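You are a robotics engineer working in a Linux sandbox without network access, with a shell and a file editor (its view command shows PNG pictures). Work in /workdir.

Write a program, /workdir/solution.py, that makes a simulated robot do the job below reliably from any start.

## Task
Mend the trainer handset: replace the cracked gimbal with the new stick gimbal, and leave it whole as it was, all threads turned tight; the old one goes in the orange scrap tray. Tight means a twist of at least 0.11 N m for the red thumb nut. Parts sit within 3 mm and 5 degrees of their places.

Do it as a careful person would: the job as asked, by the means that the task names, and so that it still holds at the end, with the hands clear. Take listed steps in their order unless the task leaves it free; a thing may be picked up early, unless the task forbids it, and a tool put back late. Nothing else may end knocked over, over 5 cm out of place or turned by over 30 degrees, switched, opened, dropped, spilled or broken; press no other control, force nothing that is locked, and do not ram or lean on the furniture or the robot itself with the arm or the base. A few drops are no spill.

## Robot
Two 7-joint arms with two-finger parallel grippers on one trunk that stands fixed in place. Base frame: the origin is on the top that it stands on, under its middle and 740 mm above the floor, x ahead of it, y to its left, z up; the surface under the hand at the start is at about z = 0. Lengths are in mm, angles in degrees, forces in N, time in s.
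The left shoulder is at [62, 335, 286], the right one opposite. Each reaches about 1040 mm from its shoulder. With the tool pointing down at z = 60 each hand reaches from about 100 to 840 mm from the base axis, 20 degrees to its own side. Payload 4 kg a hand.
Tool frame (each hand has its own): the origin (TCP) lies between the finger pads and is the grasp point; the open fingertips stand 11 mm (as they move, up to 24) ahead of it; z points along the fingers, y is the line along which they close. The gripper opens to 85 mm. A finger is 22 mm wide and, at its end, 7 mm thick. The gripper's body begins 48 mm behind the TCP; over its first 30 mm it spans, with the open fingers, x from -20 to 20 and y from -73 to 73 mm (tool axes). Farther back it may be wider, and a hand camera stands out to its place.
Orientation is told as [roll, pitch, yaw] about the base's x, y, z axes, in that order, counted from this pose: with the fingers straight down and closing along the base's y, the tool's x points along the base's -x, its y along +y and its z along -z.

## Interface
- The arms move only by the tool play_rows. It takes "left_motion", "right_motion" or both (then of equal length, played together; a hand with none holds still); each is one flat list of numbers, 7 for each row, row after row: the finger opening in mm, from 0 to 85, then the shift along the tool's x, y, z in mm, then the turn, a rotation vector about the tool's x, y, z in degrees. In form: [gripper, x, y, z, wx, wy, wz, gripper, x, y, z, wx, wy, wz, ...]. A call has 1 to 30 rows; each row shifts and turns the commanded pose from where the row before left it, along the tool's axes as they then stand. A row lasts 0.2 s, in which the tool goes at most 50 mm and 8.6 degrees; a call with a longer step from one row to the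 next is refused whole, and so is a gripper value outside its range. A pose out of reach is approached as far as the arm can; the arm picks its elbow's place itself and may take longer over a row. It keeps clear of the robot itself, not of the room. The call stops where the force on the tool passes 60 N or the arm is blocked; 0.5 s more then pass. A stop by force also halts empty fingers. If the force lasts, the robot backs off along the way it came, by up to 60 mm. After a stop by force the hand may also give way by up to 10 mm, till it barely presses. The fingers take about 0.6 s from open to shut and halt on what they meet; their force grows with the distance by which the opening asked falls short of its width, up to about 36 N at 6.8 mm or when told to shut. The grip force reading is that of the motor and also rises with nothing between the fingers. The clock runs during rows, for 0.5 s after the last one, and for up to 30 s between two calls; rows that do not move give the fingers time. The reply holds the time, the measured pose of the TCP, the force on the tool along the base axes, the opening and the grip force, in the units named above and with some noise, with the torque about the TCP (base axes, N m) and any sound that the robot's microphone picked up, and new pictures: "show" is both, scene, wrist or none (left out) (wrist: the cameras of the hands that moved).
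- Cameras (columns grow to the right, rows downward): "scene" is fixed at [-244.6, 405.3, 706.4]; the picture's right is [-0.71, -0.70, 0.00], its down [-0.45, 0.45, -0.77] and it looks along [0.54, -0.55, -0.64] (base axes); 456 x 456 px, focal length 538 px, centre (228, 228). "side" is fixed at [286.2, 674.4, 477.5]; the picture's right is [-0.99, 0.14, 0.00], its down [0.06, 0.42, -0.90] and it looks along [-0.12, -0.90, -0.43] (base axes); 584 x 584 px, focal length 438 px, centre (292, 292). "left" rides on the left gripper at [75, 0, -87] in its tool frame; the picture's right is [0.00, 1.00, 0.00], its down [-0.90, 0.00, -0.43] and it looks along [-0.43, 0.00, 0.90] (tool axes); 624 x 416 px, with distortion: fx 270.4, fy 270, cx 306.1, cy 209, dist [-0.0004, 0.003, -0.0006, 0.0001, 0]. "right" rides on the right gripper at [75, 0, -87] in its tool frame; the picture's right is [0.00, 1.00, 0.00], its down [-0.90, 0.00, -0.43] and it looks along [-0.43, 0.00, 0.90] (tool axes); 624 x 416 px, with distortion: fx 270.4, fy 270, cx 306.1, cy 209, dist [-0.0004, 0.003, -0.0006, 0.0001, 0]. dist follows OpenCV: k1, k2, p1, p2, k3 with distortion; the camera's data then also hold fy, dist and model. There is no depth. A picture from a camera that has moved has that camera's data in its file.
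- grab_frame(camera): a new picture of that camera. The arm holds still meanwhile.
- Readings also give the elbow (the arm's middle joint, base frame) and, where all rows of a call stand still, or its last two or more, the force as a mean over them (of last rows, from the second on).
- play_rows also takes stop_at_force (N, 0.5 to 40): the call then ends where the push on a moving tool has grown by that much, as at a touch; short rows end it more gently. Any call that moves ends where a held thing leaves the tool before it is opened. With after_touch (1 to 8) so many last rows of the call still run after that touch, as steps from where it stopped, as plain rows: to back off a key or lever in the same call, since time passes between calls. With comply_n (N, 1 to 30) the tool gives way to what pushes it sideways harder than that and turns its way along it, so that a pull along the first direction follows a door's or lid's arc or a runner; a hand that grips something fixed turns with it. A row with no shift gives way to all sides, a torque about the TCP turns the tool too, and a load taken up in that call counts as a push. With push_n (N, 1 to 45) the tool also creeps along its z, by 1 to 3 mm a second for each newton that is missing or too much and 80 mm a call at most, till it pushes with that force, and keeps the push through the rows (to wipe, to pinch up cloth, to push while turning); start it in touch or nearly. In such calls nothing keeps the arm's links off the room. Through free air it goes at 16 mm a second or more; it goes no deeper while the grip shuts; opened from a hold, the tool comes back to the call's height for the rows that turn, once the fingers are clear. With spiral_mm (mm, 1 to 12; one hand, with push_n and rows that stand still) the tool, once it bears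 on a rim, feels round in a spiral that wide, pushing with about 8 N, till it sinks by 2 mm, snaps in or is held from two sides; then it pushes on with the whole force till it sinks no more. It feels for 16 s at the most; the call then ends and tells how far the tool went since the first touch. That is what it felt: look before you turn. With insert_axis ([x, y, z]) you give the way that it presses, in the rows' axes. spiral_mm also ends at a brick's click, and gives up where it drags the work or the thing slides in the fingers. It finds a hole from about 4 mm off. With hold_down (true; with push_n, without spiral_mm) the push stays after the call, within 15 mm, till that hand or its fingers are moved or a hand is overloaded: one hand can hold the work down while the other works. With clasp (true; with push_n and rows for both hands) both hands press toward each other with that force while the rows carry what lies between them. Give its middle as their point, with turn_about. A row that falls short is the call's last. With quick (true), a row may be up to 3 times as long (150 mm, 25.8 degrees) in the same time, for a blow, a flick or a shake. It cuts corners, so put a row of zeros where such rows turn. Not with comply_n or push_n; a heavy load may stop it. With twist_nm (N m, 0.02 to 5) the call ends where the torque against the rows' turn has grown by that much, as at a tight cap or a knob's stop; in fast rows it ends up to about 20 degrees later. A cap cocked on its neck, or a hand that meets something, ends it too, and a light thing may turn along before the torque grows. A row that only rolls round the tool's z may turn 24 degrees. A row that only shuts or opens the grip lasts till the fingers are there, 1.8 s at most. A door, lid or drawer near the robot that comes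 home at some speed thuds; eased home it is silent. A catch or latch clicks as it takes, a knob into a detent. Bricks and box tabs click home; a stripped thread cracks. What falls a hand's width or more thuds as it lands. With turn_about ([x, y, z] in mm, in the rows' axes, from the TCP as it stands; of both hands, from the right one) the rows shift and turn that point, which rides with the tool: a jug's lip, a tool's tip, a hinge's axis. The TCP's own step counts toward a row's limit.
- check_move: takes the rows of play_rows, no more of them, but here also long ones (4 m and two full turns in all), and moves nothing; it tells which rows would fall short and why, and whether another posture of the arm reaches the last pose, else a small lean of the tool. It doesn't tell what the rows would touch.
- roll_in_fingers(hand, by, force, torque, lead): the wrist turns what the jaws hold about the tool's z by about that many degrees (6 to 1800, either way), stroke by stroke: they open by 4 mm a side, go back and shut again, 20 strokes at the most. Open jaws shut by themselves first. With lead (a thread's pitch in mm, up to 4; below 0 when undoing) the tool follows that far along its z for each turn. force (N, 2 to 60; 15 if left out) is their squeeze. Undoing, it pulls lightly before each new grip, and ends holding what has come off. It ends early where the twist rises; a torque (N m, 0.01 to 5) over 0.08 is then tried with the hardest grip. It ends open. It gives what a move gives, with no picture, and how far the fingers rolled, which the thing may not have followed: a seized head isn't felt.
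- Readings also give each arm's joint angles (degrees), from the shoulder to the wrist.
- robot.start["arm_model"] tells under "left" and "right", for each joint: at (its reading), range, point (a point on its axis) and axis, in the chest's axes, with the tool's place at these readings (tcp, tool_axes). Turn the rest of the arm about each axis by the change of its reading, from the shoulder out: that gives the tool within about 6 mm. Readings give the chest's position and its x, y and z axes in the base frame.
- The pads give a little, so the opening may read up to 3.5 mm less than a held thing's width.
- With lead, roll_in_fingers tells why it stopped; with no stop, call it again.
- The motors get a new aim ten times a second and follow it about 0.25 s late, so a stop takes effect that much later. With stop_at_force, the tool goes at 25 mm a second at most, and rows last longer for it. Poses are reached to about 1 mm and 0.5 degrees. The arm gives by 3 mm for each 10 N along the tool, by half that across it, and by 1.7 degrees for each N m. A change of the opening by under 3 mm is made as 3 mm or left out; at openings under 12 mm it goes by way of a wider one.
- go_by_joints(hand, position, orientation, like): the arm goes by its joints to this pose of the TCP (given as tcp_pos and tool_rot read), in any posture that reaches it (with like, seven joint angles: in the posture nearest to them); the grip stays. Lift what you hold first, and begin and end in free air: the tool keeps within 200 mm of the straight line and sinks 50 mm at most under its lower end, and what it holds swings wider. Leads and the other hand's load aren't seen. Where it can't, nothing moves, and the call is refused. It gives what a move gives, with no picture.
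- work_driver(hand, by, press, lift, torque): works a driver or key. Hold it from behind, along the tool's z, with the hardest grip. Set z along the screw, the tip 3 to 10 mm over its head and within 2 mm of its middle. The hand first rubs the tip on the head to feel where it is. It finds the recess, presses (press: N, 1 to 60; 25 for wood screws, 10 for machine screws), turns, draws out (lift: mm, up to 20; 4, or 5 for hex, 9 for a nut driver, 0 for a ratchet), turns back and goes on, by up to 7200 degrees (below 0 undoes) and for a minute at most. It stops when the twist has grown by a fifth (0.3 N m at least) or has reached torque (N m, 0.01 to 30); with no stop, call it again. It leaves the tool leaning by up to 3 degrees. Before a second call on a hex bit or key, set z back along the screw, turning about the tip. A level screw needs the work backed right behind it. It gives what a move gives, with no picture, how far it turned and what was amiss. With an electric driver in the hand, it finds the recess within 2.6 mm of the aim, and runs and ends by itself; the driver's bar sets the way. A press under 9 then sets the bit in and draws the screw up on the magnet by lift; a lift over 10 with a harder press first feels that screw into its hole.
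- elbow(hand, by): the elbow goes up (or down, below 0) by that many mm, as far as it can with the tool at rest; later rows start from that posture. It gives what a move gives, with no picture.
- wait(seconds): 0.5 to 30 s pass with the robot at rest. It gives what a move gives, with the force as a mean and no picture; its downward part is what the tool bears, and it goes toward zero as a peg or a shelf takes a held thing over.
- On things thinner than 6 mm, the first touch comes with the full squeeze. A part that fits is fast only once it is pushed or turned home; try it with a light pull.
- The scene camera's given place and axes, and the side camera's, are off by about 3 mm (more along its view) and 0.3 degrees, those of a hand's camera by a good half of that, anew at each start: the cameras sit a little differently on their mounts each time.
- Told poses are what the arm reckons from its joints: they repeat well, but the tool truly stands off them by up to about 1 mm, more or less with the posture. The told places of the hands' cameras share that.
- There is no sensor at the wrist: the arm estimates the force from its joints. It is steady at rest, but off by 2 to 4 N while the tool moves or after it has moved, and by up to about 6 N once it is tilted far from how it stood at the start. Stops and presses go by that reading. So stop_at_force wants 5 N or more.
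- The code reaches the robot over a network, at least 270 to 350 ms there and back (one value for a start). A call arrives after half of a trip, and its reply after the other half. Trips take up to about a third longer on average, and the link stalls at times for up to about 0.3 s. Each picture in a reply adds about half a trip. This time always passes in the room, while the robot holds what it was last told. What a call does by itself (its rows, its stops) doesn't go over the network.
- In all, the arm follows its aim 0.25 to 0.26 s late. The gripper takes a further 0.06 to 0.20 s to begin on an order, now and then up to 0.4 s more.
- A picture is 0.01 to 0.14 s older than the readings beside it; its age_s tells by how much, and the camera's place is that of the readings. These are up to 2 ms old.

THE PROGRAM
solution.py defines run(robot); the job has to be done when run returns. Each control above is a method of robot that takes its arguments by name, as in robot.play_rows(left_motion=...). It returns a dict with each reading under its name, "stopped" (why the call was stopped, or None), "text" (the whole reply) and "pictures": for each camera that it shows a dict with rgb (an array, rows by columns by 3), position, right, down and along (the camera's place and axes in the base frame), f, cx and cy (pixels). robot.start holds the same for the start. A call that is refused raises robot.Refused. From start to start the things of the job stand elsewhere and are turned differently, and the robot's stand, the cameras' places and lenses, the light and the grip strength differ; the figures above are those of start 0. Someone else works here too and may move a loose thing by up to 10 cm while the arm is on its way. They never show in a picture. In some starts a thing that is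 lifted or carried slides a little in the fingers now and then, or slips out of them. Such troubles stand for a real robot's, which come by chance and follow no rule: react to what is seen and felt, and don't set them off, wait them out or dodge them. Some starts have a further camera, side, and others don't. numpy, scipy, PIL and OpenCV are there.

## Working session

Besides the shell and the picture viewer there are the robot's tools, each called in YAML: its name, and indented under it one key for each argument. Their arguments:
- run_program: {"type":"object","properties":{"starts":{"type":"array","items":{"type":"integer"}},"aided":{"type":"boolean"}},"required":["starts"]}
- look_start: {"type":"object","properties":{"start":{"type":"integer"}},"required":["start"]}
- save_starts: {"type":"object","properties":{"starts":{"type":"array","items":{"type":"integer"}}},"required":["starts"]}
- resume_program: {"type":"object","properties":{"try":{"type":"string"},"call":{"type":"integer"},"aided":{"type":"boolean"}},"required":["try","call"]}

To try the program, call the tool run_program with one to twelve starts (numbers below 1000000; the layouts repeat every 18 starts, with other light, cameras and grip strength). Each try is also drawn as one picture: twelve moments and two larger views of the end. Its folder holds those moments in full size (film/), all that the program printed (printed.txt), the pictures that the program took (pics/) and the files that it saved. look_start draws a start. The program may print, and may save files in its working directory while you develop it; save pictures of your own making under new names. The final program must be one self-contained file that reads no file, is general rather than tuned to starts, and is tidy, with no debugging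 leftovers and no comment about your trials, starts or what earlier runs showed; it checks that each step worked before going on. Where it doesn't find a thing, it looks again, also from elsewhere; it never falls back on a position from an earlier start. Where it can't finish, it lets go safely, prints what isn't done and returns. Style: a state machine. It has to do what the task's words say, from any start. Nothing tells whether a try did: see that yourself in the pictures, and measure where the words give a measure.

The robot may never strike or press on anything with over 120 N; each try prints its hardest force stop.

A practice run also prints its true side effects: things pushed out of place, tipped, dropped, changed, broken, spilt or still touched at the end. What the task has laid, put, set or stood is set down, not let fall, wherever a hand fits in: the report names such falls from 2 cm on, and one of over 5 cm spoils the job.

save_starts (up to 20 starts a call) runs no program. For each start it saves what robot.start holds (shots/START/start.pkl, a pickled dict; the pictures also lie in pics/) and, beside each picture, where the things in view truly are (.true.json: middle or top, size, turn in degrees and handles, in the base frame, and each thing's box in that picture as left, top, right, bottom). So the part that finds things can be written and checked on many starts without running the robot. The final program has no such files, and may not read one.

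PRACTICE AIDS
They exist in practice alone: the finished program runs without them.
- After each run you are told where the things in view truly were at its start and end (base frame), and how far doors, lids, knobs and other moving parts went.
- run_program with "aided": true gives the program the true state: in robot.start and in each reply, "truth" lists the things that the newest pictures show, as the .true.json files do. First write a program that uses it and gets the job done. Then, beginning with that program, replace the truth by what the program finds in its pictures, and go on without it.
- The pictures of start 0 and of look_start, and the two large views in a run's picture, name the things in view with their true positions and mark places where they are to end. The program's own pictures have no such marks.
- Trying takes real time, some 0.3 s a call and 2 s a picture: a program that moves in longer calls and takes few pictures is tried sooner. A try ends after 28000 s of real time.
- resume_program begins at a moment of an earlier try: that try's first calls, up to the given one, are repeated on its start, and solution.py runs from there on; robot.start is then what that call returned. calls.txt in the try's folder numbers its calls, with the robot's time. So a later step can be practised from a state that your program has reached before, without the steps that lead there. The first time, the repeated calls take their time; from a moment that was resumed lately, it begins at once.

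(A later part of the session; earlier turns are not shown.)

```bash
cd /workdir && cat src/00_head* src/10_vision* src/20_parts*
```

```text
"""Mend the trainer handset: swap its cracked gimbal for the new one.

The job is a state machine (class Job). Every part is found by fitting its
edges to the hand cameras' pictures, is looked at again just before it is
gripped, and is measured in the fingers before it is fitted.
"""

import collections
import enum
import itertools
import math

import cv2
import numpy as np
from scipy.ndimage import maximum_filter1d
from scipy.optimize import least_squares
from scipy.spatial.transform import Rotation


class Setback(Exception):
    """A step did not come off; it may be tried again."""


# ---------------------------------------------------------------- geometry

TOOL_DOWN = np.diag([-1.0, 1.0, -1.0])
UP = np.array([0.0, 0.0, 1.0])


def wrap(angle, period=360.0):
    return (angle + period / 2) % period - period / 2


def rotation(vector):
    """Matrix of a rotation vector given in degrees."""
    return Rotation.from_rotvec(vector, degrees=True).as_matrix()


def about_z(angle):
    return rotation([0.0, 0.0, angle])


def turn_of(matrix):
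    return Rotation.from_matrix(matrix).as_rotvec(degrees=True)


def heading(vector):
    return math.degrees(math.atan2(vector[1], vector[0]))


def flat(vector):
    return math.hypot(vector[0], vector[1])


class Pose:
    """A rigid frame: position p and axes R."""

    def __init__(self, p, R):
        self.p, self.R = np.array(p, float), np.array(R, float)

    @staticmethod
    def level(x, y, z, yaw):
        return Pose([x, y, z], about_z(yaw))

    def __matmul__(self, other):
        return Pose(self.p + self.R @ other.p, self.R @ other.R)

    def inverse(self):
        return Pose(-self.R.T @ self.p, self.R.T)

    def at(self, points):
        return np.asarray(points, float) @ self.R.T + self.p

    def shifted(self, shift):
        return Pose(self.p + shift, self.R)

    def at_height(self, z):
        return Pose([self.p[0], self.p[1], z], self.R)

    def turned(self, angle):
        """The same place, turned about the vertical."""
        return Pose(self.p, about_z(angle) @ self.R)

    def nudged(self, change):
        """Shifted and turned along its own axes."""
        return self @ Pose(change[:3], rotation(change[3:]))

    @property
    def yaw(self):
        return heading([self.R[0, 0] + self.R[1, 1], self.R[1, 0] - self.R[0, 1]])

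    @property
    def tilt(self):
        return math.degrees(math.acos(min(1.0, abs(self.R[2, 2]))))


# ---------------------------------------------------------------- pictures

RED, GREEN, BLUE, GREY, REDNESS = range(5)

# Half of the gripper's own outline in a hand camera (tangents), by opening.
GRIPPER_OUTLINE = {
    0: [(0, .06), (.05, .06), (.11, .12), (.13, .26), (.32, .29), (1.2, .95), (0, .95), (0, .3), (0, .2)],
    48: [(.185, .085), (.245, .085), (.31, .14), (.39, .26), (.60, .30), (1.2, .80), (.19, .95), (.215, .45), (.165, .22)],
    85: [(.335, .13), (.42, .13), (.52, .21), (.65, .35), (.89, .40), (1.2, .68), (.27, .95), (.44, .50), (.32, .27)],
}
PALM_OUTLINE = [(0, .60), (.25, .60), (.40, .75), (.40, .95), (0, .95)]


class View:
    """A picture with its camera, and which of its pixels show the room."""

    def __init__(self, picture, opening=None, mount=np.zeros(6)):
        rgb = cv2.GaussianBlur(np.asarray(picture["rgb"], np.float32), (0, 0), 0.6)
        self.image = np.dstack([rgb, rgb.mean(axis=2)])
        axes = np.array([picture["right"], picture["down"], picture["along"]], float).T
        self.told = Pose(picture["position"], axes)
        self.camera = self.told.nudged(mount)
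        self.focal = np.array([picture["f"], picture.get("fy", picture["f"])], float)
        self.centre = np.array([picture["cx"], picture["cy"]], float)
        self.dist = np.array(picture.get("dist", np.zeros(5)), float)
        self.clear = np.zeros(rgb.shape[:2], np.uint8)
        self.clear[3:-3, 3:-3] = 1
        if opening is not None:
            self.hide_gripper(opening)

    def hide_gripper(self, opening):
        table = np.array(list(GRIPPER_OUTLINE.values()))
        finger = np.apply_along_axis(lambda v: np.interp(opening, list(GRIPPER_OUTLINE), v), 0, table)
        for outline in (finger, np.array(PALM_OUTLINE)):
            for side in (-1, 1):
                corners = outline * [side, 1] * self.focal + self.centre
                cv2.fillPoly(self.clear, [np.round(corners).astype(np.int32)], 0)

    def hide(self, body, *windows):
        """Leave out what lies behind a convex body, but for its windows; each is a set of points."""
        shown = np.ones_like(self.clear)
        for points in (body, *windows):
            corners = cv2.convexHull(np.round(self.project(points)).astype(np.int32))
            cv2.fillPoly(shown, [corners], int(points is not body))
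        self.clear &= cv2.erode(shown, np.ones((3, 3)))

    def project(self, points, camera=None):
        camera = camera or self.camera
        local = (np.asarray(points, float) - camera.p) @ camera.R
        depth = np.maximum(local[..., 2], 1.0)
        x, y = local[..., 0] / depth, local[..., 1] / depth
        r2 = x * x + y * y
        k1, k2, p1, p2, k3 = self.dist
        gain = 1 + r2 * (k1 + r2 * (k2 + r2 * k3))
        u = x * gain + 2 * p1 * x * y + p2 * (r2 + 2 * x * x)
        v = y * gain + p1 * (r2 + 2 * y * y) + 2 * p2 * x * y
        pixels = np.stack([u, v], axis=-1) * self.focal + self.centre
        pixels[(local[..., 2] < 20) | (r2 > 4)] = -9999
        return pixels

    def sample(self, pixels):
        """Colours at these pixels, and whether each is in clear view."""
        grid = np.asarray(pixels, np.float32).reshape(len(pixels), -1, 2)
        colours = cv2.remap(self.image, grid, None, cv2.INTER_LINEAR)
        seen = cv2.remap(self.clear, grid, None, cv2.INTER_NEAREST) > 0
        colours = np.dstack([colours, np.maximum(100 + colours[..., RED] - 1.1 * colours[..., GREEN], 0)])
        return colours.reshape(pixels.shape[:-1] + (5,)), seen.reshape(pixels.shape[:-1])

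    def from_above(self, xs, ys, z):
        """The picture as a map of the level z: rows follow x, columns y."""
        x, y = np.meshgrid(xs, ys, indexing="ij")
        return self.sample(self.project(np.stack([x, y, np.full(x.shape, z)], axis=-1)))


# ---------------------------------------------------------------- shapes

ALWAYS, FAR, NEAR = 0, -1, 1


def circle(x, y, radius, count):
    angles = (np.arange(count) + 0.5) * 2 * np.pi / count
    outward = np.stack([np.cos(angles), np.sin(angles)], axis=1)
    return np.array([x, y]) + radius * outward, outward


def sides(corners, inset, count):
    """Points along a counter-clockwise polygon, away from its corners."""
    points, outward = [], []
    corners = np.array(corners, float)
    for a, b in zip(corners, np.roll(corners, -1, axis=0)):
        length = np.linalg.norm(b - a)
        along = (b - a) / length
        points += [a + along * s for s in np.linspace(inset, length - inset, count)]
        outward += [[along[1], -along[0]]] * count
    return np.array(points), np.array(outward)


def box(x, y, half_x, half_y, inset, count):
    return sides([(x - half_x, y - half_y), (x + half_x, y - half_y),
                  (x + half_x, y + half_y), (x - half_x, y + half_y)], inset, count)


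def edge(outline, z, channel, dark_inside=True, when=ALWAYS):
    """Rows of [point, outward direction, colour channel, contrast sign, visibility].

    A solid's top edge stands out on its FAR side, its foot on its NEAR side.
    """
    points, outward = outline
    rest = np.tile([0, channel, 1 if dark_inside else -1, when], (len(points), 1))
    return np.column_stack([points, np.full(len(points), z), outward, rest])


class Shape:
    """The edges by which a part is known, in the part's own frame."""

    def __init__(self, period, *edges):
        rows = np.vstack(edges)
        self.period = period
        self.points, self.outward = rows[:, :3], rows[:, 3:6]
        self.channel, self.sign, self.when = rows[:, 6].astype(int), rows[:, 7], rows[:, 8]
        self.radius = np.hypot(rows[:, 0], rows[:, 1]).max()


Match = collections.namedtuple("Match", "view points pixels normals found")
Fit = collections.namedtuple("Fit", "pose score seen")


def match_edges(view, shape, pose, reach):
    """Look for each visible edge point within reach pixels across the edge."""
    points, outward = pose.at(shape.points), shape.outward @ pose.R.T
    facing = np.digitize(np.sum((view.camera.p - points) * outward, axis=1), [0, 6]) - 1
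    pixels = view.project(points)
    tangent = view.project(points + np.cross(pose.R[:, 2], outward)) - pixels
    normals = np.stack([tangent[:, 1], -tangent[:, 0]], axis=1)
    normals /= np.linalg.norm(normals, axis=1, keepdims=True) + 1e-9
    normals *= np.sign(np.sum(normals * (view.project(points + outward) - pixels), axis=1))[:, None]
    steps = np.arange(-reach - 1.5, reach + 1.6, 0.5)
    colours, seen = view.sample(pixels[:, None] + steps[None, :, None] * normals[:, None])
    index = np.arange(len(points))
    values = colours[index, :, shape.channel]
    slope = (values[:, 4:] - values[:, :-4]) * shape.sign[:, None]
    slope *= seen[:, 4:] & seen[:, :-4]
    contrast = slope / (values[:, 4:] + values[:, :-4] + 30)
    inner, offsets = slope[:, 1:-1], steps[3:-3]
    peak = (inner >= slope[:, :-2]) & (inner > slope[:, 2:]) & (inner > 4) & (contrast[:, 1:-1] > 0.035)
    merit = peak * np.sqrt(np.abs(contrast[:, 1:-1])) * np.exp(-0.5 * (offsets / reach) ** 2)
    best = merit.argmax(axis=1)
    a, b, c = (slope[index, best + k] for k in range(3))
    offset = offsets[best] + 0.25 * (a - c) / np.minimum(a - 2 * b + c, -1e-6)
    middle = len(steps) // 2
    visible = seen[:, middle - 3:middle + 4].all(axis=1) & ((shape.when == ALWAYS) | (shape.when == facing))
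    found = merit[index, best] > 0
    pixels = pixels + (offset * found)[:, None] * normals
    return Match(view, shape.points[visible], pixels[visible], normals[visible], found[visible])


def edge_errors(match, pose, camera=None):
    if not match.found.any():
        return np.zeros(0)
    gaps = match.view.project(pose.at(match.points), camera) - match.pixels
    return np.sum(gaps * match.normals, axis=1)[match.found]


def solve(errors, start, spread, scale):
    """Robust least squares, each unknown held to zero by its spread."""
    x = np.array(start, float)
    free = np.flatnonzero(spread)
    for _ in range(3):
        now = errors(x)
        slopes = np.array([(errors(x + 0.01 * np.eye(len(x))[i]) - now) / 0.01 for i in free])
        weighted = slopes / (1 + (now / scale) ** 2) ** 2
        prior = 1 / np.asarray(spread, float)[free] ** 2
        x[free] -= np.linalg.solve(weighted @ slopes.T + np.diag(prior), weighted @ now + prior * x[free])
    return x


ON_TABLE = (6, 6, 0, 0, 0, 6)
IN_SPACE = (5, 5, 5, 8, 8, 8)


def fit(views, shape, guess, spread=ON_TABLE, reaches=(7, 4, 2.5, 2)):
    """The pose near the guess at which the shape's edges lie on the pictures' edges.

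    The score is the share of the edges in view that are found; seen is the share that is in view.
    """
    change, spread = np.zeros(6), np.array(spread) * [1, 1, 1, 1, 1, shape.period > 0]
    for reach in reaches:
        matches = [match_edges(view, shape, guess.nudged(change), reach) for view in views]
        change = solve(lambda x: np.concatenate([edge_errors(m, guess.nudged(x)) for m in matches]),
                       change, spread, reach / 2)
    pose, hits, visible = guess.nudged(change), 0, 0
    for view in views:
        match = match_edges(view, shape, pose, 2)
        tolerance = np.clip(1.1 * view.focal[0] / np.linalg.norm(view.camera.p - pose.p), 1.0, 1.6)
        hits += np.sum(np.abs(edge_errors(match, pose)) < tolerance)
        visible += len(match.points)
    return Fit(pose, hits / max(visible, 20), visible / np.sum(np.where(shape.when == ALWAYS, 1, 0.5)))


def edge_strengths(view, xs, ys, z, channel, bins):
    """For each edge direction, how well each cell of the level z shows such an edge."""
    colours, seen = view.from_above(xs, ys, z)
    values = np.ascontiguousarray(colours[..., channel])
    scale = cv2.erode(seen.astype(np.uint8), np.ones((3, 3))) / (cv2.blur(values, (3, 3)) + 20)
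    along_x, along_y = (cv2.Sobel(values, -1, *order) * scale / 8 for order in ((0, 1), (1, 0)))
    size = np.hypot(along_x, along_y) + 1e-6
    strengths = []
    for angle in np.arange(bins) * 2 * np.pi / bins:
        agreement = (along_x * math.cos(angle) + along_y * math.sin(angle)) / size
        strength = np.maximum(agreement, 0) ** 8 * size ** 2 / (size ** 2 + 0.02 ** 2)
        strengths.append(cv2.GaussianBlur(strength.astype(np.float32), (0, 0), 0.8))
    return strengths


def search(view, shape, low, high, z=0.0, near_yaw=0.0, count=5, cell=2.5, bins=16):
    """Fits of a level shape whose origin lies between the corners low and high, best first."""
    pad = int(shape.radius / cell) + 2
    xs, ys = (np.arange(a - pad * cell, b + (pad + 1) * cell, cell) for a, b in zip(low, high))
    rows, columns = len(xs) - 2 * pad, len(ys) - 2 * pad
    chosen = np.random.default_rng(0).permutation(len(shape.points))[:90]
    layers = {key: edge_strengths(view, xs, ys, z + key[0], key[1], bins)
              for key in set(zip(shape.points[chosen, 2], shape.channel[chosen]))}
    best, best_yaw = np.zeros((2, rows, columns), np.float32)
    for yaw in near_yaw + np.arange(-shape.period / 2, shape.period / 2 + 1, 4.0 if shape.radius > 40 else 10.0):
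        total = np.zeros((rows, columns), np.float32)
        cells = np.round(shape.points @ about_z(yaw).T / cell).astype(int) + pad
        for k in chosen:
            direction = round((heading(shape.outward[k] * shape.sign[k]) + yaw) * bins / 360) % bins
            i, j = cells[k, :2]
            total += layers[shape.points[k, 2], shape.channel[k]][direction][i:i + rows, j:j + columns]
        best_yaw[total > best] = yaw
        best = np.maximum(best, total)
    fits = []
    for _ in range(count):
        i, j = np.unravel_index(best.argmax(), best.shape)
        guess = Pose.level(xs[i + pad], ys[j + pad], z, best_yaw[i, j])
        found = fit([view], shape, guess, reaches=(4, 3, 2))
        fits.append(found._replace(score=found.score * min(1.0, found.seen / 0.4)))
        cv2.circle(best, (int(j), int(i)), int(15 / cell), 0, -1)
    return sorted(fits, key=lambda f: -f.score)


def calibrate(views, shape, guess):
    """How a hand camera truly sits on its mount, from views of one part from all round."""
    x = np.zeros(12)
    for reach in (6, 3, 2, 2):
        for view in views:
            view.camera = view.told.nudged(x[6:])
        matches = [match_edges(view, shape, guess.nudged(x[:6]), reach) for view in views]
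        x = solve(lambda v: np.concatenate([edge_errors(m, guess.nudged(v[:6]), m.view.told.nudged(v[6:]))
                                            for m in matches]),
                  x, ON_TABLE + (3, 3, 5, 0.3, 0.3, 0.3), reach / 2)
    for view in views:
        view.camera = view.told.nudged(x[6:])
    return x[6:], guess.nudged(x[:6])


# ---------------------------------------------------------------- the parts
# The handset's frame stands on the table under the faceplate's lug, with x
# toward a gimbal and y toward the aerial. The faceplate shares that frame.
# A gimbal's or a nut's frame is in the middle of its underside.

POCKET_X, POCKET_Z, POCKET_DEPTH = 47.0, 14.0, 8.0
STUD_Y, STUD_TOP = 51.0, 54.0
PLATE_UNDERSIDE, PLATE_TOP = 38.0, 41.0
THREAD_TOP, PITCH = 46.0, 0.8
TRAY_FLOOR = 4.0
COMPASS = circle(0, 0, 1, 48)[1]
SHELL = [(-87.6, -69.9), (87.6, -69.9), (83.5, 69.9), (-83.5, 69.9)]


def dial_edges(x, z):
    """A gimbal's white disc and the top of its red stick."""
    return [edge(circle(x, 0, 15.65, 24), z + 24, GREY, False),
            edge(circle(x, 0, 4.9, 12), z + 51.5, REDNESS, False, FAR)]


def open_body(empty_side=0):
    """The handset without its faceplate; the pocket on one side may be empty."""
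    edges = [SHELL_FOOT, edge(sides(SHELL, 22, 14), PLATE_UNDERSIDE, RED, True, FAR),
             edge(box(0, 0, 14.5, 36.3, 3, 8), 14.5, BLUE)]
    for side in (-1, 1):
        x = side * POCKET_X
        if side == empty_side:
            edges += [edge(box(x, 0, 27.3, 27.3, 4, 6), 21.6, BLUE, True, FAR),
                      edge(box(x, 0, 24.5, 24.5, 4, 6), 21.6, BLUE, False, NEAR),
                      edge(box(x, 0, 24.5, 24.5, 4, 6), POCKET_Z, BLUE, False, FAR)]
        else:
            edges += dial_edges(x, POCKET_Z)
    return Shape(180, *edges)


SHELL_FOOT = edge(sides(SHELL, 22, 12), 0, RED, True, NEAR)
PLATE_EDGES = (
    edge(circle(-POCKET_X, 0, 23.3, 32), PLATE_TOP, GREY), edge(circle(POCKET_X, 0, 23.3, 32), PLATE_TOP, GREY),
    edge(box(-48, -52, 21.9, 5.9, 2, 6), PLATE_TOP, RED), edge(box(48, 50, 15, 7.9, 2, 4), PLATE_TOP, GREY),
    edge(box(0, 0, 5.4, 13.3, 3, 4), 58, GREY, True, FAR), edge(box(0, 0, 5.2, 13.5, 3, 4), PLATE_TOP, GREY, True, NEAR))
PLATE = Shape(360, *PLATE_EDGES)
CLOSED_BODY = Shape(360, *PLATE_EDGES, SHELL_FOOT, edge(sides(SHELL, 22, 12), PLATE_UNDERSIDE, RED, False, NEAR))
DIAL = Shape(0, *dial_edges(0, 0))
GIMBAL = Shape(
    90, *dial_edges(0, 0), edge(box(0, 0, 23.55, 23.55, 4, 8), 23.2, GREY, True, FAR),
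    edge(box(0, 0, 23.55, 23.55, 4, 8), 0, GREY, True, NEAR), edge(circle(0, 0, 5.6, 12), 24, GREY, True, NEAR))
NUT = Shape(0, edge(circle(0, 0, 10.75, 36), 14, REDNESS, False, FAR), edge(circle(0, 0, 2.3, 12), 14, REDNESS),
            edge(circle(0, 0, 10.4, 20), 4, REDNESS, False, NEAR))
TRAY = Shape(180, edge(box(0, 0, 60.1, 55, 12, 10), 28.6, REDNESS, False, FAR),
             edge(box(0, 0, 58.8, 52.6, 12, 10), 0, REDNESS, False, NEAR))

# Where the fingertips go on a part, the ways the hand may face, and the jaws' openings.
Grasp = collections.namedtuple("Grasp", "z yaws width opening")
BY_LUG = Grasp(44.0, (90, 270), 12.0, 32.0)
BY_SIDES = Grasp(12.0, (0, 90, 180, 270), 48.0, 62.0)
BY_KNURL = Grasp(2.8, range(0, 360, 30), 22.0, 32.0)


class Part:
    """A thing on the table, and where it was last seen."""

    def __init__(self, name, shape, grasp, outline, underside, top, windows=()):
        self.name, self.shape, self.grasp = name, shape, grasp
        self.underside, self.top = underside, top
        self.hull = np.array([(x, y, z) for x, y in outline for z in (underside, top)])
        self.windows = [np.column_stack([window, np.full(len(window), top)]) for window in windows]
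        self.radius = np.hypot(*np.transpose(outline)).max()
        self.seat = None     # the part that it is fitted to or lies in
        self.place = None    # its pose on that part, else on the table
        self.strayed = Pose.level(0, 0, 0, 0)    # how it has been moved by others

    @property
    def pose(self):
        return self.seat.pose @ self.place if self.seat else self.place

    def put(self, pose, seat=None):
        self.seat, self.place = seat, seat.pose.inverse() @ pose if seat else pose

    def extent(self, pose=None):
        """How far it reaches toward each point of the compass."""
        return np.max((pose or self.pose).at(self.hull)[:, :2] @ COMPASS.T, axis=0)

    def gap(self, other, pose=None):
        """Its distance from another part, seen from above."""
        return np.max(-self.extent(pose) - np.roll(other.extent(), len(COMPASS) // 2))

    def hold(self, yaw, lean=0.0):
        """The hand's pose, in the part's frame, for a grasp."""
        tips = [0, 0, self.grasp.z + 11 * math.sin(math.radians(abs(lean)))]
        return Pose(tips, about_z(yaw) @ rotation([0, lean, 0])).nudged([0, 0, fingertip(self.grasp.width), 0, 0, 0])

    def holds(self, leans=(0,)):
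        return [self.hold(yaw, lean) for yaw in self.grasp.yaws for lean in leans]

    def on_table(self, x, y, yaw):
        return Pose.level(x, y, -self.underside, yaw)


def make_handset():
    return Part("handset", CLOSED_BODY, BY_LUG, SHELL + [(-38, 97), (38, 97)], 0.0, STUD_TOP)


def make_plate():
    holes = [circle(side * POCKET_X, 0, 22, 16)[0] for side in (-1, 1)]
    return Part("faceplate", PLATE, BY_LUG, SHELL, PLATE_UNDERSIDE, PLATE_TOP, holes)


def make_tray():
    return Part("scrap tray", TRAY, None, box(0, 0, 60, 55, 0, 2)[0], 0.0, 30.0)


def make_gimbal(name):
    return Part(name, GIMBAL, BY_SIDES, box(0, 0, 24, 24, 0, 2)[0], 0.0, 52.0)


def make_nut():
    return Part("thumb nut", NUT, BY_KNURL, circle(0, 0, 12, 8)[0], 0.0, 14.0)


def pocket(side, yaw=0.0):
    return Pose.level(side * POCKET_X, 0, POCKET_Z, yaw)


def stud(side):
    return Pose.level(0, side * STUD_Y, PLATE_TOP, 0)


def damage(view, gimbal):
    """How much of a gimbal's white disc is marked by cracks or the red cross."""
    rings = np.array([np.column_stack([circle(0, 0, radius, 72)[0], np.full(72, 24.0)]) for radius in range(8, 14)])
    points = gimbal.at(rings)
    colours, seen = view.sample(view.project(points))
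    stick = view.project(gimbal.at([[0, 0, z] for z in range(26, 54, 2)]))
    stick_radius = 7.5 * view.focal[0] / np.linalg.norm(view.camera.p - gimbal.at([0, 0, 52]))
    seen &= np.linalg.norm(view.project(points)[:, :, None] - stick, axis=3).min(axis=2) > stick_radius
    green = colours[..., GREEN]
    beside = np.minimum(np.roll(green, 4, axis=1), np.roll(green, -4, axis=1))
    marked = (green < 0.85 * beside) | (colours[..., REDNESS] > np.median(colours[..., REDNESS]) + 25)
    return np.sum(marked & seen) / max(np.sum(seen), 100)
```

```bash
cd /workdir && cat src/30_arm* src/40_plan*
```

```text
# ---------------------------------------------------------------- arms
# A hand's pose has its z axis up when the fingers point down. The camera
# rides on its -x side, and the fingers close along y.

HOVER = 150.0        # TCP height for moves among the parts
HIGH = 370.0         # TCP height for moves over everything on the table
MAX_TWIST = 160.0    # of the last joint, either way
MIN_REACH = 247.0    # from shoulder to wrist, with the elbow nearly folded
ROLL_STEP = 12.0     # degrees a row at which the last joint keeps up
STOWED = (-3.0, 50.0, 100.0)   # shoulder, elbow and wrist angle of an idle arm

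# Balls (x, y, z, radius) that fill the hand, and the mast as capsules.
HAND_BALLS = np.array([
    (0, 30, 0, 18), (0, -30, 0, 18), (0, 45, 55, 28), (0, -45, 55, 28), (0, 0, 105, 42), (42, 0, 105, 26),
    (-80, 0, 98, 22), (-58, 28, 152, 22), (-58, -28, 152, 22), (0, 0, 170, 48), (0, 0, 240, 48), (0, 0, 310, 52)], float)
MAST = [((0, 0, 0), (0, 0, 40), 52), ((-90, 0, 95), (60, 0, 95), 30), ((0, 0, 100), (-170, 0, 800), 25),
        ((-150, 0, 800), (-150, 0, 900), 70)]


def fingertip(opening):
    """How far the fingertips stand ahead of the TCP."""
    return float(np.interp(opening, [0, 12, 22, 35, 48, 60, 85], [24.4, 24.7, 24.5, 23.3, 21.6, 19.2, 11.3]))


def gap_to(balls, capsules):
    gap = np.inf
    for a, b, radius in capsules:
        a, span = np.asarray(a, float), np.subtract(b, a)
        share = np.clip((balls[:, :3] - a) @ span / (span @ span), 0, 1)
        distance = np.linalg.norm(balls[:, :3] - a - share[:, None] * span, axis=1)
        gap = min(gap, np.min(distance - balls[:, 3]) - radius)
    return gap


class Arm:
    """One arm: its geometry, its latest readings and its moves."""

    def __init__(self, robot, hand, readings):
        self.robot, self.hand, self.readings = robot, hand, readings
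        self.side = 1 if hand == "left" else -1
        model = robot.start["arm_model"][hand]
        chest = Pose(robot.start["chest position"], np.transpose(robot.start["chest axes"]))
        self.zero, self.pivots = np.array(model["at"]), chest.at(model["point"])
        self.axes = np.array(model["axis"]) @ chest.R.T
        self.axes /= np.linalg.norm(self.axes, axis=1, keepdims=True)
        self.at_zero = chest @ Pose(model["tcp"], np.transpose(model["tool_axes"]) @ TOOL_DOWN)
        self.shoulder = np.array([*self.pivots[0, :2], self.pivots[1, 2]])
        chain = [self.pivots[1], self.pivots[3], self.pivots[5], self.at_zero.p]
        self.upper, self.fore, self.wrist_back = np.linalg.norm(np.diff(chain, axis=0), axis=1)
        self.home = self.pose
        self.aim = self.pose    # the commanded pose, from which rows count
        self.stow_joints = np.array([-self.side * self.azimuth(self.home), STOWED[0], 0, STOWED[1], 0, STOWED[2], 0])
        self.stowed = False
        self.grip = float(np.clip(self.opening, 0, 85))
        self.mount, self.calibrated = np.zeros(6), False

    # readings

    @property
    def pose(self):
        turn = Rotation.from_euler("xyz", self.readings[self.hand + "_tool_rot"], degrees=True)
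        return Pose(self.readings[self.hand + "_tcp_pos"], turn.as_matrix())

    @property
    def opening(self):
        return self.readings[self.hand + "_grip_width"]

    @property
    def joints(self):
        return np.array(self.readings[self.hand + "_joint angles"])

    def note(self, reply):
        self.readings.update(reply)
        return reply

    def look(self):
        reply = self.note(self.robot.grab_frame(camera=self.hand))
        return View(reply["pictures"][self.hand], self.opening, self.mount)

    # geometry

    def forward(self, joints):
        """The hand's pose, and where the shoulder, elbow and wrist are."""
        frame, pivots = Pose(np.zeros(3), np.eye(3)), []
        for pivot, turn in zip(self.pivots, rotation(self.axes * (joints - self.zero)[:, None])):
            pivots.append(frame.at(pivot))
            frame = frame @ Pose(pivot - turn @ pivot, turn)
        return frame @ self.at_zero, pivots[1::2]

    def wrist(self, pose):
        return pose.p + self.wrist_back * pose.R[:, 2]

    def azimuth(self, pose):
        return heading(self.wrist(pose) - self.shoulder)

    def twist(self, pose):
        """The hand's yaw against the arm; zero with the camera on the far side."""
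        return wrap(pose.yaw - self.azimuth(pose) - 180)

    def facing(self, point, twist=0.0):
        """The hand straight down at a point, with this twist."""
        return Pose.level(*point, heading(np.subtract(point, self.shoulder)) + 180 + twist)

    def perch(self, azimuth, radius=330.0, twist=0.0):
        """The hand straight down, high over everything on the table."""
        return self.facing(Pose.level(*self.shoulder[:2], HIGH, azimuth).at([radius, 0, 0]), twist)

    def elbow(self, pose, swivel=0.0):
        """The elbow for this pose, swung that far from its highest; None out of reach."""
        line = self.wrist(pose) - self.shoulder
        length = np.linalg.norm(line)
        if not MIN_REACH < length < self.upper + self.fore - 12 or flat(line) < 120:
            return None
        line /= length
        along = (self.upper ** 2 - self.fore ** 2 + length ** 2) / (2 * length)
        lift = rotation(swivel * line) @ (UP - line * line[2])
        return self.shoulder + along * line + math.sqrt(self.upper ** 2 - along ** 2) * lift / np.linalg.norm(lift)

    def posture(self, pose):
        """Joint angles for a pose, with the elbow at its highest."""
        def errors(joints):
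            reached = self.forward(joints)[0]
            return np.r_[reached.p - pose.p, 4 * turn_of(reached.R @ pose.R.T), joints[2]]
        guess = [-self.side * self.azimuth(pose), 35, 0, 100, 0, 45, -self.side * self.twist(pose)]
        return least_squares(errors, guess).x

    def stowed_capsules(self):
        hand, (shoulder, elbow, wrist) = self.forward(self.stow_joints)
        return [(self.shoulder * [1, 1, 0], shoulder, 52), (shoulder, elbow, 52), (elbow, wrist, 48),
                (wrist, hand.p, 75)]

    # moves

    def play(self, poses, **options):
        """Move through these poses, one a row; tells why it stopped, if it did."""
        for first in range(0, len(poses), 30):
            motion = []
            for pose in poses[first:first + 30]:
                step = self.aim.inverse() @ pose
                shift, turn = np.round([step.p, turn_of(step.R)], 1)    # rows are read to a tenth
                self.aim = self.aim @ Pose(shift, rotation(turn))
                motion += [self.grip, *(TOOL_DOWN @ shift).tolist(), *(TOOL_DOWN @ turn).tolist()]
            stopped = self.note(self.robot.play_rows(**{self.hand + "_motion": motion}, **options))["stopped"]
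            error = self.aim.inverse() @ self.pose
            if stopped or "push_n" in options or np.linalg.norm(error.p) > 3 or np.linalg.norm(turn_of(error.R)) > 2:
                self.aim = self.pose
            if stopped:
                return stopped
        return None

    def line_to(self, goal, step, start=None, bend=0.0):
        """Poses along a line, turning the way that keeps the last joint in range.

        With bend 1 the line becomes an arc round the arm's base.
        """
        start = start or self.aim
        turn = self.twist(goal) - self.twist(start) + wrap(self.azimuth(goal) - self.azimuth(start))
        turn = wrap(turn) if abs(wrap(turn)) < 30 else turn
        lean = turn_of(start.turned(turn).R.T @ goal.R)
        first, last = (complex(*(pose.p - self.shoulder)[:2]) for pose in (start, goal))
        rows = math.ceil(max(np.linalg.norm(goal.p - start.p) / step, math.hypot(turn, *lean) / 7, 1))
        poses = []
        for share in np.arange(1, rows + 1) / rows:
            bulge = bend * (first * (last / first) ** share - first - share * (last - first))
            poses.append(Pose(start.p + share * (goal.p - start.p) + [bulge.real, bulge.imag, 0],
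                              start.turned(share * turn).R @ rotation(share * lean)))
        return poses

    def glide(self, *way, step=30.0, **options):
        """Move by straight lines through these poses; nothing may be in the way."""
        poses = [pose for start, goal in zip((self.aim, *way), way) for pose in self.line_to(goal, step, start)]
        stopped = self.play(poses, **options)
        if stopped:
            raise Setback(f"the {self.hand} hand was stopped: {stopped}")
        if np.linalg.norm(self.pose.p - way[-1].p) > 6:
            raise Setback(f"the {self.hand} hand fell short")

    def creep(self, goal):
        """Glide slowly, ready to stop at a touch."""
        self.glide(goal, step=5.0, stop_at_force=12)

    def feel(self, goal, step, force):
        """Go toward the goal until the hand meets something; tells whether it did."""
        return bool(self.play(self.line_to(goal, step), stop_at_force=force))

    def roll(self, angle, climb=0.0, step=ROLL_STEP, **options):
        """Turn about the vertical; tells how far it got, and why it stopped."""
        start, rows = self.aim, math.ceil(abs(angle) / step)
        stopped = self.play([start.turned(share * angle).shifted(share * climb * UP)
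                             for share in np.arange(1, rows + 1) / rows], **options)
        return self.twist(self.pose) - self.twist(start), stopped

        self.grip = float(opening)
        self.note(self.robot.play_rows(**{self.hand + "_motion": [self.grip] + [0.0] * 6}))

    def rise(self, height):
        if self.aim.p[2] < height - 5:
            self.glide(self.aim.at_height(height))

    def swing(self, joints):
        """Go to a posture by the joints."""
        goal = self.forward(joints)[0]
        position = np.round(goal.p, 1)
        angles = np.round(Rotation.from_matrix(goal.R).as_euler("xyz", degrees=True), 1)
        try:
            reply = self.note(self.robot.go_by_joints(
                hand=self.hand, position=position.tolist(), orientation=angles.tolist(), like=joints.tolist()))
        except self.robot.Refused as refusal:
            raise Setback(f"the {self.hand} arm has no way there: {refusal}")
        self.aim, self.stowed = Pose(position, Rotation.from_euler("xyz", angles, degrees=True).as_matrix()), False
        if reply["stopped"]:
            self.aim = self.pose
            raise Setback(f"the {self.hand} arm was stopped: {reply['stopped']}")


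# ---------------------------------------------------------------- planning

class Table:
    """A map of where the table is known to have nothing tall on it."""

    CELL = 5.0
    XS, YS = np.arange(-500, 1000, CELL), np.arange(-1100, 1100, CELL)
    TALLEST = 280.0

    def __init__(self, views, discs, hands):
        """Grow the smooth surface outward from discs (x, y, radius) that stand on it."""
        low = np.zeros((len(self.XS), len(self.YS)), np.uint8)
        for x, y, radius in discs:
            cv2.circle(low, self.cell([x, y])[::-1], int(radius / self.CELL), 1, -1)
        seeds = cv2.dilate(low, np.ones((7, 7))) > low
        for view in views:
            low |= self.bare_cells(view, seeds)
        low = cv2.morphologyEx(low, cv2.MORPH_CLOSE, cv2.getStructuringElement(cv2.MORPH_ELLIPSE, (7, 7)))
        _, labels = cv2.connectedComponents(1 - low, connectivity=4)
        low |= np.bincount(labels.ravel())[labels] < 300
        self.room = self.signed_distance(low)
        corners = np.vstack([cv2.findNonZero(low)[:, 0], [self.cell(hand)[::-1] for hand in hands]])
        indoors = cv2.fillConvexPoly(np.zeros_like(low), cv2.convexHull(corners.astype(np.int32)), 1)
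        self.indoors = self.signed_distance(indoors)

    def bare_cells(self, view, seeds):
        logs = np.log(cv2.GaussianBlur(view.image[..., :3], (0, 0), 0.8) + 12)
        slope = np.hypot(cv2.Sobel(logs, -1, 1, 0), cv2.Sobel(logs, -1, 0, 1)).max(axis=2) / 8
        smooth = cv2.erode((slope < 0.02).astype(np.uint8), np.ones((2, 2))) & view.clear
        x, y = np.meshgrid(self.XS, self.YS, indexing="ij")
        pixels = view.project(np.stack([x, y, 0 * x], axis=-1)).astype(np.float32)
        cells = cv2.remap(smooth, pixels, None, cv2.INTER_NEAREST)
        cells &= np.hypot(x - view.camera.p[0], y - view.camera.p[1]) < 1.5 * view.camera.p[2]
        cells = cv2.morphologyEx(cells, cv2.MORPH_OPEN, cv2.getStructuringElement(cv2.MORPH_ELLIPSE, (9, 9)))
        _, labels = cv2.connectedComponents(cells, connectivity=4)
        touching = np.bincount(labels[seeds], minlength=labels.max() + 1)
        large = np.bincount(labels.ravel()) > 1200
        brightness = np.bincount(labels.ravel(), view.sample(pixels)[0][..., GREY].ravel()) / np.bincount(labels.ravel())
        kept = np.flatnonzero((touching > 20) & large)
        kept = kept[kept > 0]
        kept = kept[brightness[kept] > 0.7 * brightness[kept].max(initial=0)]
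        return np.isin(labels, kept).astype(np.uint8)

    def signed_distance(self, region):
        inside, outside = (cv2.distanceTransform(mask, cv2.DIST_L2, 5) for mask in (region, 1 - region))
        return (inside - outside) * self.CELL

    def cell(self, point):
        return int(round((point[0] - self.XS[0]) / self.CELL)), int(round((point[1] - self.YS[0]) / self.CELL))

    def read(self, layer, points):
        points = np.asarray(points, float)
        i = np.clip(np.round((points[..., 0] - self.XS[0]) / self.CELL).astype(int), 0, len(self.XS) - 1)
        j = np.clip(np.round((points[..., 1] - self.YS[0]) / self.CELL).astype(int), 0, len(self.YS) - 1)
        return layer[i, j]

    def clearance(self, balls):
        """How far balls stay from unknown ground, which is taken to rise steeply."""
        beside = self.read(self.room, balls) + balls[:, 2] / 3
        return np.min(np.maximum(beside, balls[:, 2] - self.TALLEST) - balls[:, 3])


ELBOW_SHARE = 0.3    # of a roll of the hand, which the arm makes by swinging its elbow
LEANS = (0, 10, -10, 20, -20, 30, -30, 36, -36)
HEADROOM = 14.0      # under a part that is being carried
Plan = collections.namedtuple("Plan", "cost arm hold goal")
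Stroke = collections.namedtuple("Stroke", "middle half")


def hand_balls(pose):
    return np.column_stack([pose.at(HAND_BALLS[:, :3]), HAND_BALLS[:, 3]])


def link_balls(shoulder, elbow, wrist):
    return np.array([[*(elbow + share * (end - elbow)), 48] for end in (wrist, shoulder) for share in (0, 0.33, 0.66)])


class Planner:
    """Chooses arms, grasps, ways and resting places."""

    def __init__(self, arms, parts):
        self.arms, self.parts = arms, parts
        self.obstacles = {arm: MAST + other.stowed_capsules() for arm, other in zip(arms, arms[::-1])}
        self.columns = {arm: [(arm.shoulder * [1, 1, 0], arm.shoulder, 50)] for arm in arms}
        self.feet = [(0, 0, 90)] + [(*arm.shoulder[:2], 65) for arm in arms]
        self.table = None

    def map_table(self, views):
        discs = self.feet + [(*part.pose.p[:2], part.radius + 10) for part in self.loose()]
        self.table = Table(views, discs, [arm.home.p for arm in self.arms])

    def loose(self, but=None):
        """The parts that stand on the table itself."""
        return [part for part in self.parts if part.place and not part.seat and part is not but]

    # poses

    def gaps(self, arm, pose, swivel=0.0, load=None):
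        """Clearances from the robot and the parts, from the room, and of the elbow from the walls.

        A load is a part and the hold on it.
        """
        elbows = [arm.elbow(pose, angle) for angle in {swivel, -swivel}]
        wrist, hand = arm.wrist(pose), hand_balls(pose)
        if elbows[0] is None or abs(arm.twist(pose)) > MAX_TWIST or (wrist - elbows[0]) @ pose.R[:, 2] > 0.38 * arm.fore:
            return -np.inf, 0, 0
        gaps = []
        for part in self.loose(load and load[0]):
            extent = part.extent()
            if np.max(COMPASS @ pose.p[:2] - extent) > 0:
                beside = np.max(hand[:, :2] @ COMPASS.T - extent, axis=1)
                gaps.append(np.min(np.maximum(beside, hand[:, 2] - part.pose.p[2] - part.top - 12) - hand[:, 3]) + 10)
        if load:
            points = (pose @ load[1].inverse()).at(load[0].hull)
            hand = np.vstack([hand, np.column_stack([points, np.full(len(points), 2.0)])])
        links = [link_balls(arm.shoulder, elbow, wrist) for elbow in elbows]
        gaps += [gap_to(np.vstack([hand, *links]), self.obstacles[arm]), gap_to(hand, self.columns[arm])]
        return min(gaps), self.table.clearance(hand), self.table.read(self.table.indoors, elbows).min() - 50

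    def strain(self, arm, pose, swivel=0.0, load=None):
        """How awkward a hand's pose is; infinite where it can't be taken."""
        near, room, walls = self.gaps(arm, pose, swivel, load)
        if near < 4:
            return np.inf
        reach = np.linalg.norm(arm.wrist(pose) - arm.shoulder)
        return (max(0, 30 - near) + max(0, 15 - room) + max(0, 10 - walls) + 0.05 * abs(arm.twist(pose))
                + 0.3 * max(0, 285 - reach, reach - 690) + pose.tilt)

    def visit(self, arm, pose, swivel=0.0, load=None):
        """The strain of coming down to a pose from above."""
        strain = self.strain(arm, pose, swivel, load)
        return strain if strain == np.inf else max(strain, self.strain(arm, pose.at_height(HOVER), swivel))

    def stroke(self, arm, point):
        """The twists between which the hand can roll the farthest at a point."""
        twists = np.arange(-150, 151, 10)
        gaps = [self.gaps(arm, arm.facing(point, twist)) for twist in twists]
        free = np.array([near > 8 and room > 0 for near, room, _ in gaps])
        for half in range(140, 30, -10):
            middles = [t for t in sorted(twists, key=abs) if abs(t) + half <= 150 and free[abs(twists - t) <= half].all()]
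            if middles:
                near, _, walls = self.gaps(arm, arm.facing(point, middles[0]), ELBOW_SHARE * half)
                if near > 8 and walls > 0:
                    return Stroke(float(middles[0]), float(half))
        return None

    # ways

    def way_clear(self, arm, first, last):
        """Whether an arm stays clear of things as it goes straight between two sets of joint angles."""
        gaps = []
        for share in np.linspace(0, 1, 14):
            pose, pivots = arm.forward(first + share * (last - first))
            hand = hand_balls(pose)
            gaps.append([self.table.clearance(hand), pose.p[2] - HOVER + 45,
                         self.table.read(self.table.indoors, pose.p) - 70,
                         gap_to(np.vstack([hand, link_balls(*pivots)]), self.obstacles[arm])])
        return np.all(np.min(gaps, axis=0) >= np.minimum(15, np.minimum(gaps[0], gaps[-1]) - 5))

    def way(self, arm, joints):
        """The postures through which an empty hand gets to these joint angles."""
        ends = [arm.forward(angles)[0] for angles in (arm.joints, joints)]
        up, over = (arm.posture(arm.perch(arm.azimuth(end), twist=arm.twist(ends[1]))) for end in ends)
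        ways = [joints], [up, joints], [over, joints], [up, over, joints]
        return next((way for way in ways if all(self.way_clear(arm, *leg) for leg in zip([arm.joints] + way, way))),
                    ways[-1])

    def route(self, arm, part, hold, source, goal):
        """The cost and the hand's poses of the best way to carry a part, low over what lies between."""
        others = [other for other in self.parts if other.place and part not in (other, other.seat)]
        options = []
        for bend in (0, 0.5, 1, -0.5):
            track = [source] + [pose @ hold.inverse() for pose in arm.line_to(goal @ hold, 20, source @ hold, bend)]
            floors = [max([0.0] + [other.pose.p[2] + other.top for other in others if part.gap(other, pose) < 15])
                      for pose in track]
            way = [pose.at_height(floor + HEADROOM - part.underside) @ hold
                   for pose, floor in zip(track, maximum_filter1d(floors, 3))]
            strain = max(self.strain(arm, pose, load=(part, hold)) for pose in way[::2])
            options.append((strain + 4 * abs(bend) + 0.1 * np.mean(floors), way))
        return min(options, key=lambda option: option[0])

    def plan(self, part, source, holds, goals, arms):
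        """The easiest way to take a part from its source, by one of the holds, to one of goals(arm, hold)."""
        picks = [(self.visit(arm, source @ hold, load=(part, hold)), arm, hold) for arm in arms for hold in holds]
        plans = []
        for arm in arms:
            for strain, _, hold in sorted((pick for pick in picks if pick[1] is arm), key=lambda pick: pick[0])[:6]:
                for extra, goal in goals(arm, hold) if strain < np.inf else ():
                    change = abs(arm.twist(goal @ hold) - arm.twist(source @ hold))
                    cost = self.visit(arm, goal @ hold, ELBOW_SHARE * change, (part, hold))
                    plans.append(Plan(strain + extra + cost + 0.15 * change + 25 * arm.stowed, arm, hold, goal))
        plans = sorted((plan for plan in plans if plan.cost < np.inf), key=lambda plan: plan.cost)
        routed = [plan._replace(cost=plan.cost + self.route(plan.arm, part, plan.hold, source, plan.goal)[0])
                  for plan in plans[:5]]
        return min((plan for plan in routed if plan.cost < np.inf), key=lambda plan: plan.cost, default=None)

    # places

    def free_spots(self, part, near, arm, reserved=(), count=10):
        """Places (with a cost) where a part can rest within an arm's reach: spread out, best first."""
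        spots = np.stack(np.meshgrid(self.table.XS[::3], self.table.YS[::3], indexing="ij"), axis=-1).reshape(-1, 2)
        room = self.table.read(self.table.room, spots)
        for x, y, radius in [*self.feet, *reserved]:
            room = np.minimum(room, np.hypot(*(spots - [x, y]).T) - radius)
        for other in self.loose(part):
            room = np.minimum(room, np.max(spots @ COMPASS.T - other.extent(), axis=1) - 15)
        reach = np.hypot(*(spots - arm.shoulder[:2]).T)
        wanted = max(part.radius + 25, 75)
        cost = (0.1 * np.hypot(*(spots - near[:2]).T) + np.maximum(0, wanted - room)
                + 0.5 * np.maximum(0, np.maximum(300 - reach, reach - 620)))
        cost[(room < wanted - 27) | (reach < 262) | (reach > 690)] = np.inf
        found = []
        while len(found) < count and cost.min() < np.inf:
            found.append((cost.min(), spots[cost.argmin()]))
            cost[np.hypot(*(spots - found[-1][1]).T) < 45] = np.inf
        return found

    def resting(self, part, source, spots):
        """Goals that stand the part on these spots with little twist on the way."""
        def goals(arm, hold):
            for (cost, spot), twist in itertools.product(spots, (0, -45, 45)):
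                sweep = heading(spot - arm.shoulder[:2]) - heading(source.p - arm.shoulder)
                yield cost, part.on_table(*spot, source.yaw + sweep + twist)
        return goals

    def fits_in(self, part, pose):
        """Whether a part would stand free at this pose."""
        feet = min(np.max(COMPASS @ [x, y] - part.extent(pose)) - radius for x, y, radius in self.feet)
        gaps = [part.gap(other, pose) for other in self.loose(part)]
        return min(feet + 15, *gaps, *self.table.read(self.table.room, pose.at(part.hull))) > 15

    def lookouts(self, near):
        """Poses high over the table to look from, the nearest to a point first."""
        options = [(arm, arm.perch(azimuth, radius)) for arm in self.arms
                   for azimuth in range(-120, 121, 30) for radius in (290, 440)]
        options = [(arm, pose) for arm, pose in options
                   if self.table.read(self.table.indoors, pose.p) > 130 and self.strain(arm, pose) < 30]
        chosen = []
        for arm, pose in sorted(options, key=lambda option: flat(option[1].at([60, 0, 0]) - near)):
            if all(flat(pose.p - other.p) > 170 for _, other in chosen):
                chosen.append((arm, pose))
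        return chosen
```

```bash
cd /workdir && cat src/50_worker*
```

```text
# ---------------------------------------------------------------- handling

SURE = 0.7           # share of a part's edges in view that must be found
STANDOFF = 22.0      # of the hand over a grasp, for the last look
NUDGES = [(0, 0)] + [tuple(step) for radius, count in ((1.0, 6), (2.0, 10)) for step in circle(0, 0, radius, count)[0]]

# What is in the fingers, and how it looked in the hand's frame when it was gripped.
Load = collections.namedtuple("Load", "part arm hold looks")


def moved(before, after):
    return flat(after.p - before.p) > 15 or abs(wrap(after.yaw - before.yaw)) > 12


class Worker:
    """Finds, grips, carries and sets down parts."""

    def __init__(self, robot, parts):
        readings = dict(robot.start)
        self.arms = [Arm(robot, hand, readings) for hand in ("left", "right")]
        self.planner = Planner(self.arms, parts)
        self.overviews = []
        self.load = None
        self.missing = None

    # empty hands

    def swing(self, arm, joints):
        arm.rise(HOVER)
        for posture in self.planner.way(arm, joints):
            arm.swing(posture)

    def stow(self, arm):
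        if not arm.stowed:
            self.swing(arm, arm.stow_joints)
            arm.stowed = True

    def travel(self, arm, pose):
        """Bring an empty hand to a pose above the parts, with the other arm out of the way."""
        for other in self.arms:
            if other is not arm:
                self.stow(other)
        self.swing(arm, arm.posture(pose))

    # looking

    def look_round(self):
        """Look over the table with each hand, from near where it is and from high up."""
        middle = np.mean([point for arm in self.arms for point in (arm.shoulder, arm.home.p)], axis=0)
        for arm in self.arms:
            arm.rise(HIGH - 50)
        for arm in self.arms:
            inward = middle - arm.home.p
            point = arm.home.p + inward * min(1.0, 90 / flat(inward))
            for joints in (arm.posture(arm.facing([*point[:2], HIGH])), arm.stow_joints):
                arm.swing(joints)
                self.overviews.append(arm.look())
            arm.stowed = True
        self.planner.map_table(self.overviews)

    def more_overviews(self, near):
        """Go from one lookout to the next, and give the view from each."""
        for arm, pose in self.planner.lookouts(near):
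            self.travel(arm, pose)
            self.overviews.append(arm.look())
            self.planner.map_table(self.overviews)
            yield self.overviews[-1]

    def spot(self, part, views, near=None, within=600.0):
        """Search these views for a part that stands on the table; tells whether it is there."""
        finds = []
        for view in views:
            centre = (view.camera.p if near is None else near)[:2]
            finds += search(view, part.shape, centre - within, centre + within, -part.underside,
                            part.pose.yaw if part.place else 0.0)
        for found in sorted(finds, key=lambda found: -found.score):
            free = all(part.gap(other, found.pose) > -10 for other in self.planner.loose(part))
            on_table = self.planner.table.read(self.planner.table.room, found.pose.p) > -part.radius - 40
            if found.score > SURE and free and on_table:
                part.put(found.pose)
                return True
        return False

    def seek(self, part):
        near = part.pose.p if part.place else np.array([300.0, 0, 0])
        if not any(self.spot(part, [view]) for view in self.more_overviews(near)):
            raise Setback(f"the {part.name} is nowhere to be seen")

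    def confirm(self, part, view):
        """Measure where a part is, or the part that it sits on; it has to be about where it was."""
        part = part.seat or part
        expected = part.pose
        found = fit([view], part.shape, expected)
        if found.score > SURE:
            part.put(found.pose)
        elif not self.spot(part, [view], expected.p, 140.0):
            self.missing = part
            raise Setback(f"the {part.name} is not where it was")
        if moved(expected, part.pose):
            part.strayed = part.pose @ expected.inverse() @ part.strayed
            raise Setback(f"the {part.name} has moved")

    def look_past_load(self):
        """A view of what lies beyond the load, once it is seen that the load has not slid."""
        part, arm, hold, looks = self.load
        view = arm.look()
        found = fit([view], part.shape, arm.pose @ looks, IN_SPACE)
        points = part.shape.points
        slide = np.linalg.norm(view.project(found.pose.at(points)) - view.project((arm.pose @ looks).at(points)), axis=1)
        if found.score < 0.5 or np.mean(slide) > 1.5:
            raise Setback(f"the {part.name} has slid in the fingers")
        pose = arm.pose @ hold.inverse()
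        view.hide(pose.at(part.hull), *map(pose.at, part.windows))
        return view

    # gripping and carrying

    def approach(self, arm, part, hold):
        """Bring the open fingers down round a part, with two looks on the way."""
        self.travel(arm, (part.pose @ hold).at_height(HOVER))
        arm.set_grip(part.grasp.opening)
        for _ in range(2):
            self.confirm(part, arm.look())
            arm.creep((part.pose @ hold).shifted(STANDOFF * UP))
        arm.creep(part.pose @ hold)

    def grip(self, arm, part):
        arm.set_grip(0)
        if not self.feels(arm, part):
            raise Setback(f"the fingers missed the {part.name}")

    def feels(self, arm, part):
        return -5 < arm.opening - part.grasp.width < 3

    def take(self, arm, part, hold):
        """Note that a gripped part is now the load, and how it looks in the fingers."""
        looks = fit([arm.look()], part.shape, arm.pose @ hold.inverse(), IN_SPACE).pose
        self.load = Load(part, arm, hold, arm.pose.inverse() @ looks)
        part.put(part.pose)

    def pick_up(self, part, plan):
        self.approach(plan.arm, part, plan.hold)
        self.grip(plan.arm, part)
        self.take(plan.arm, part, plan.hold)

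    def load_pose(self):
        return self.load.arm.pose @ self.load.hold.inverse()

    def carry(self, goal):
        """Lift the load clear and bring it over a goal."""
        part, arm, hold, _ = self.load
        way = self.planner.route(arm, part, hold, arm.aim @ hold.inverse(), goal)[1]
        arm.glide(way[0], step=6.0)
        arm.glide(*way[1:], step=25.0)
        if not self.feels(arm, part):
            raise Setback(f"the {part.name} is no longer in the fingers")

    def lower(self, goal):
        """Let the load down until it stands; tells how far above the goal that is."""
        _, arm, hold, _ = self.load
        arm.feel((goal @ hold).shifted(-5 * UP), 1.5, 6)
        return self.load_pose().p[2] - goal.p[2]

    def release(self, pose, seat=None):
        part, arm, _, _ = self.load
        arm.set_grip(part.grasp.opening)
        self.load = None
        part.put(pose, seat)
        arm.glide(arm.aim.shifted(STANDOFF * UP), step=6.0)
        arm.rise(HOVER)

    def set_down(self, goal):
        """Stand the load on the table, and see where it is."""
        part, arm, _, _ = self.load
        self.carry(goal)
        if self.lower(goal) > 10:
            raise Setback(f"something is in the way of the {part.name}")
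        self.release(goal)
        self.confirm(part, arm.look())

    def park(self, near, reserved=()):
        """Stand the load on a free spot."""
        part, arm, hold, _ = self.load
        source = self.load_pose()
        spots = self.planner.free_spots(part, near, arm, reserved)
        plan = self.planner.plan(part, source, [hold], self.planner.resting(part, source, spots), [arm])
        if not plan:
            raise Setback(f"there is no room for the {part.name}")
        self.set_down(plan.goal)

    def bring_over(self, seat, place, height):
        """Bring the load to a height above its place on another part, with two looks on the way."""
        _, arm, hold, _ = self.load
        self.carry(seat.pose @ place)
        for _ in range(2):
            self.confirm(seat, self.look_past_load())
            arm.creep((seat.pose @ place @ hold).shifted(height * UP))

    def insert(self, seat, place, depth):
        """Lower the load into a close fit of this depth, feeling round where it bears on the rim."""
        part, arm, hold, _ = self.load
        self.bring_over(seat, place, depth + 4)
        for x, y in NUDGES:
            goal = (seat.pose @ place).shifted([x, y, 0])
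            if x or y:
                arm.creep((goal @ hold).shifted((depth + 4) * UP))
            if self.lower(goal) < 2.5:
                return
            arm.glide(arm.aim.at_height((goal @ hold).p[2] + depth + 4), step=4.0)
        raise Setback(f"the {part.name} does not go in")

    def fetch(self, part, holds, goals, arms, stager):
        """Take a part up, ready for one of its goals; where no grasp suits both ends, it is first put elsewhere."""
        planner = self.planner
        plan = planner.plan(part, part.pose, holds(), goals, arms)
        if not plan or plan.cost > 120:
            spots = []
            for cost, spot in planner.free_spots(part, part.pose.p, stager, count=16):
                onward = planner.plan(part, part.on_table(*spot, 0), holds(False), goals, arms)
                spots += [(cost + onward.cost, spot)] if onward else []
            leg = planner.plan(part, part.pose, holds() if part.seat else part.holds(LEANS),
                               planner.resting(part, part.pose, spots), self.arms)
            if leg and (not plan or leg.cost < plan.cost):
                self.pick_up(part, leg)
                self.set_down(leg.goal)
                plan = planner.plan(part, part.pose, holds(), goals, arms)
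        if not plan:
            raise Setback(f"no arm can move the {part.name}")
        self.pick_up(part, plan)
        return plan

    # after a setback

    def free_hands(self):
        """Set down what is held, and draw the hands back."""
        if self.load:
            part, arm, _, _ = self.load
            arm.set_grip(0)
            if self.feels(arm, part):
                self.park(arm.pose.p)
            else:
                part.put(part.on_table(*self.load_pose().p[:2], self.load_pose().yaw))
                self.load, self.missing = None, part
        for arm in self.arms:
            if arm.pose.p[2] < HOVER - 5:
                arm.set_grip(max(arm.grip, min(85.0, arm.opening + 12)))
                arm.rise(HOVER)

    def recover(self):
        self.free_hands()
        if self.missing:
            self.seek(self.missing)
            self.missing = None

    def let_go(self):
        """Put down what is held where it is, and leave it."""
        if self.load:
            part = self.load.part
            self.lower(part.on_table(*self.load_pose().p[:2], self.load_pose().yaw))
            self.release(self.load_pose())
        self.free_hands()
```

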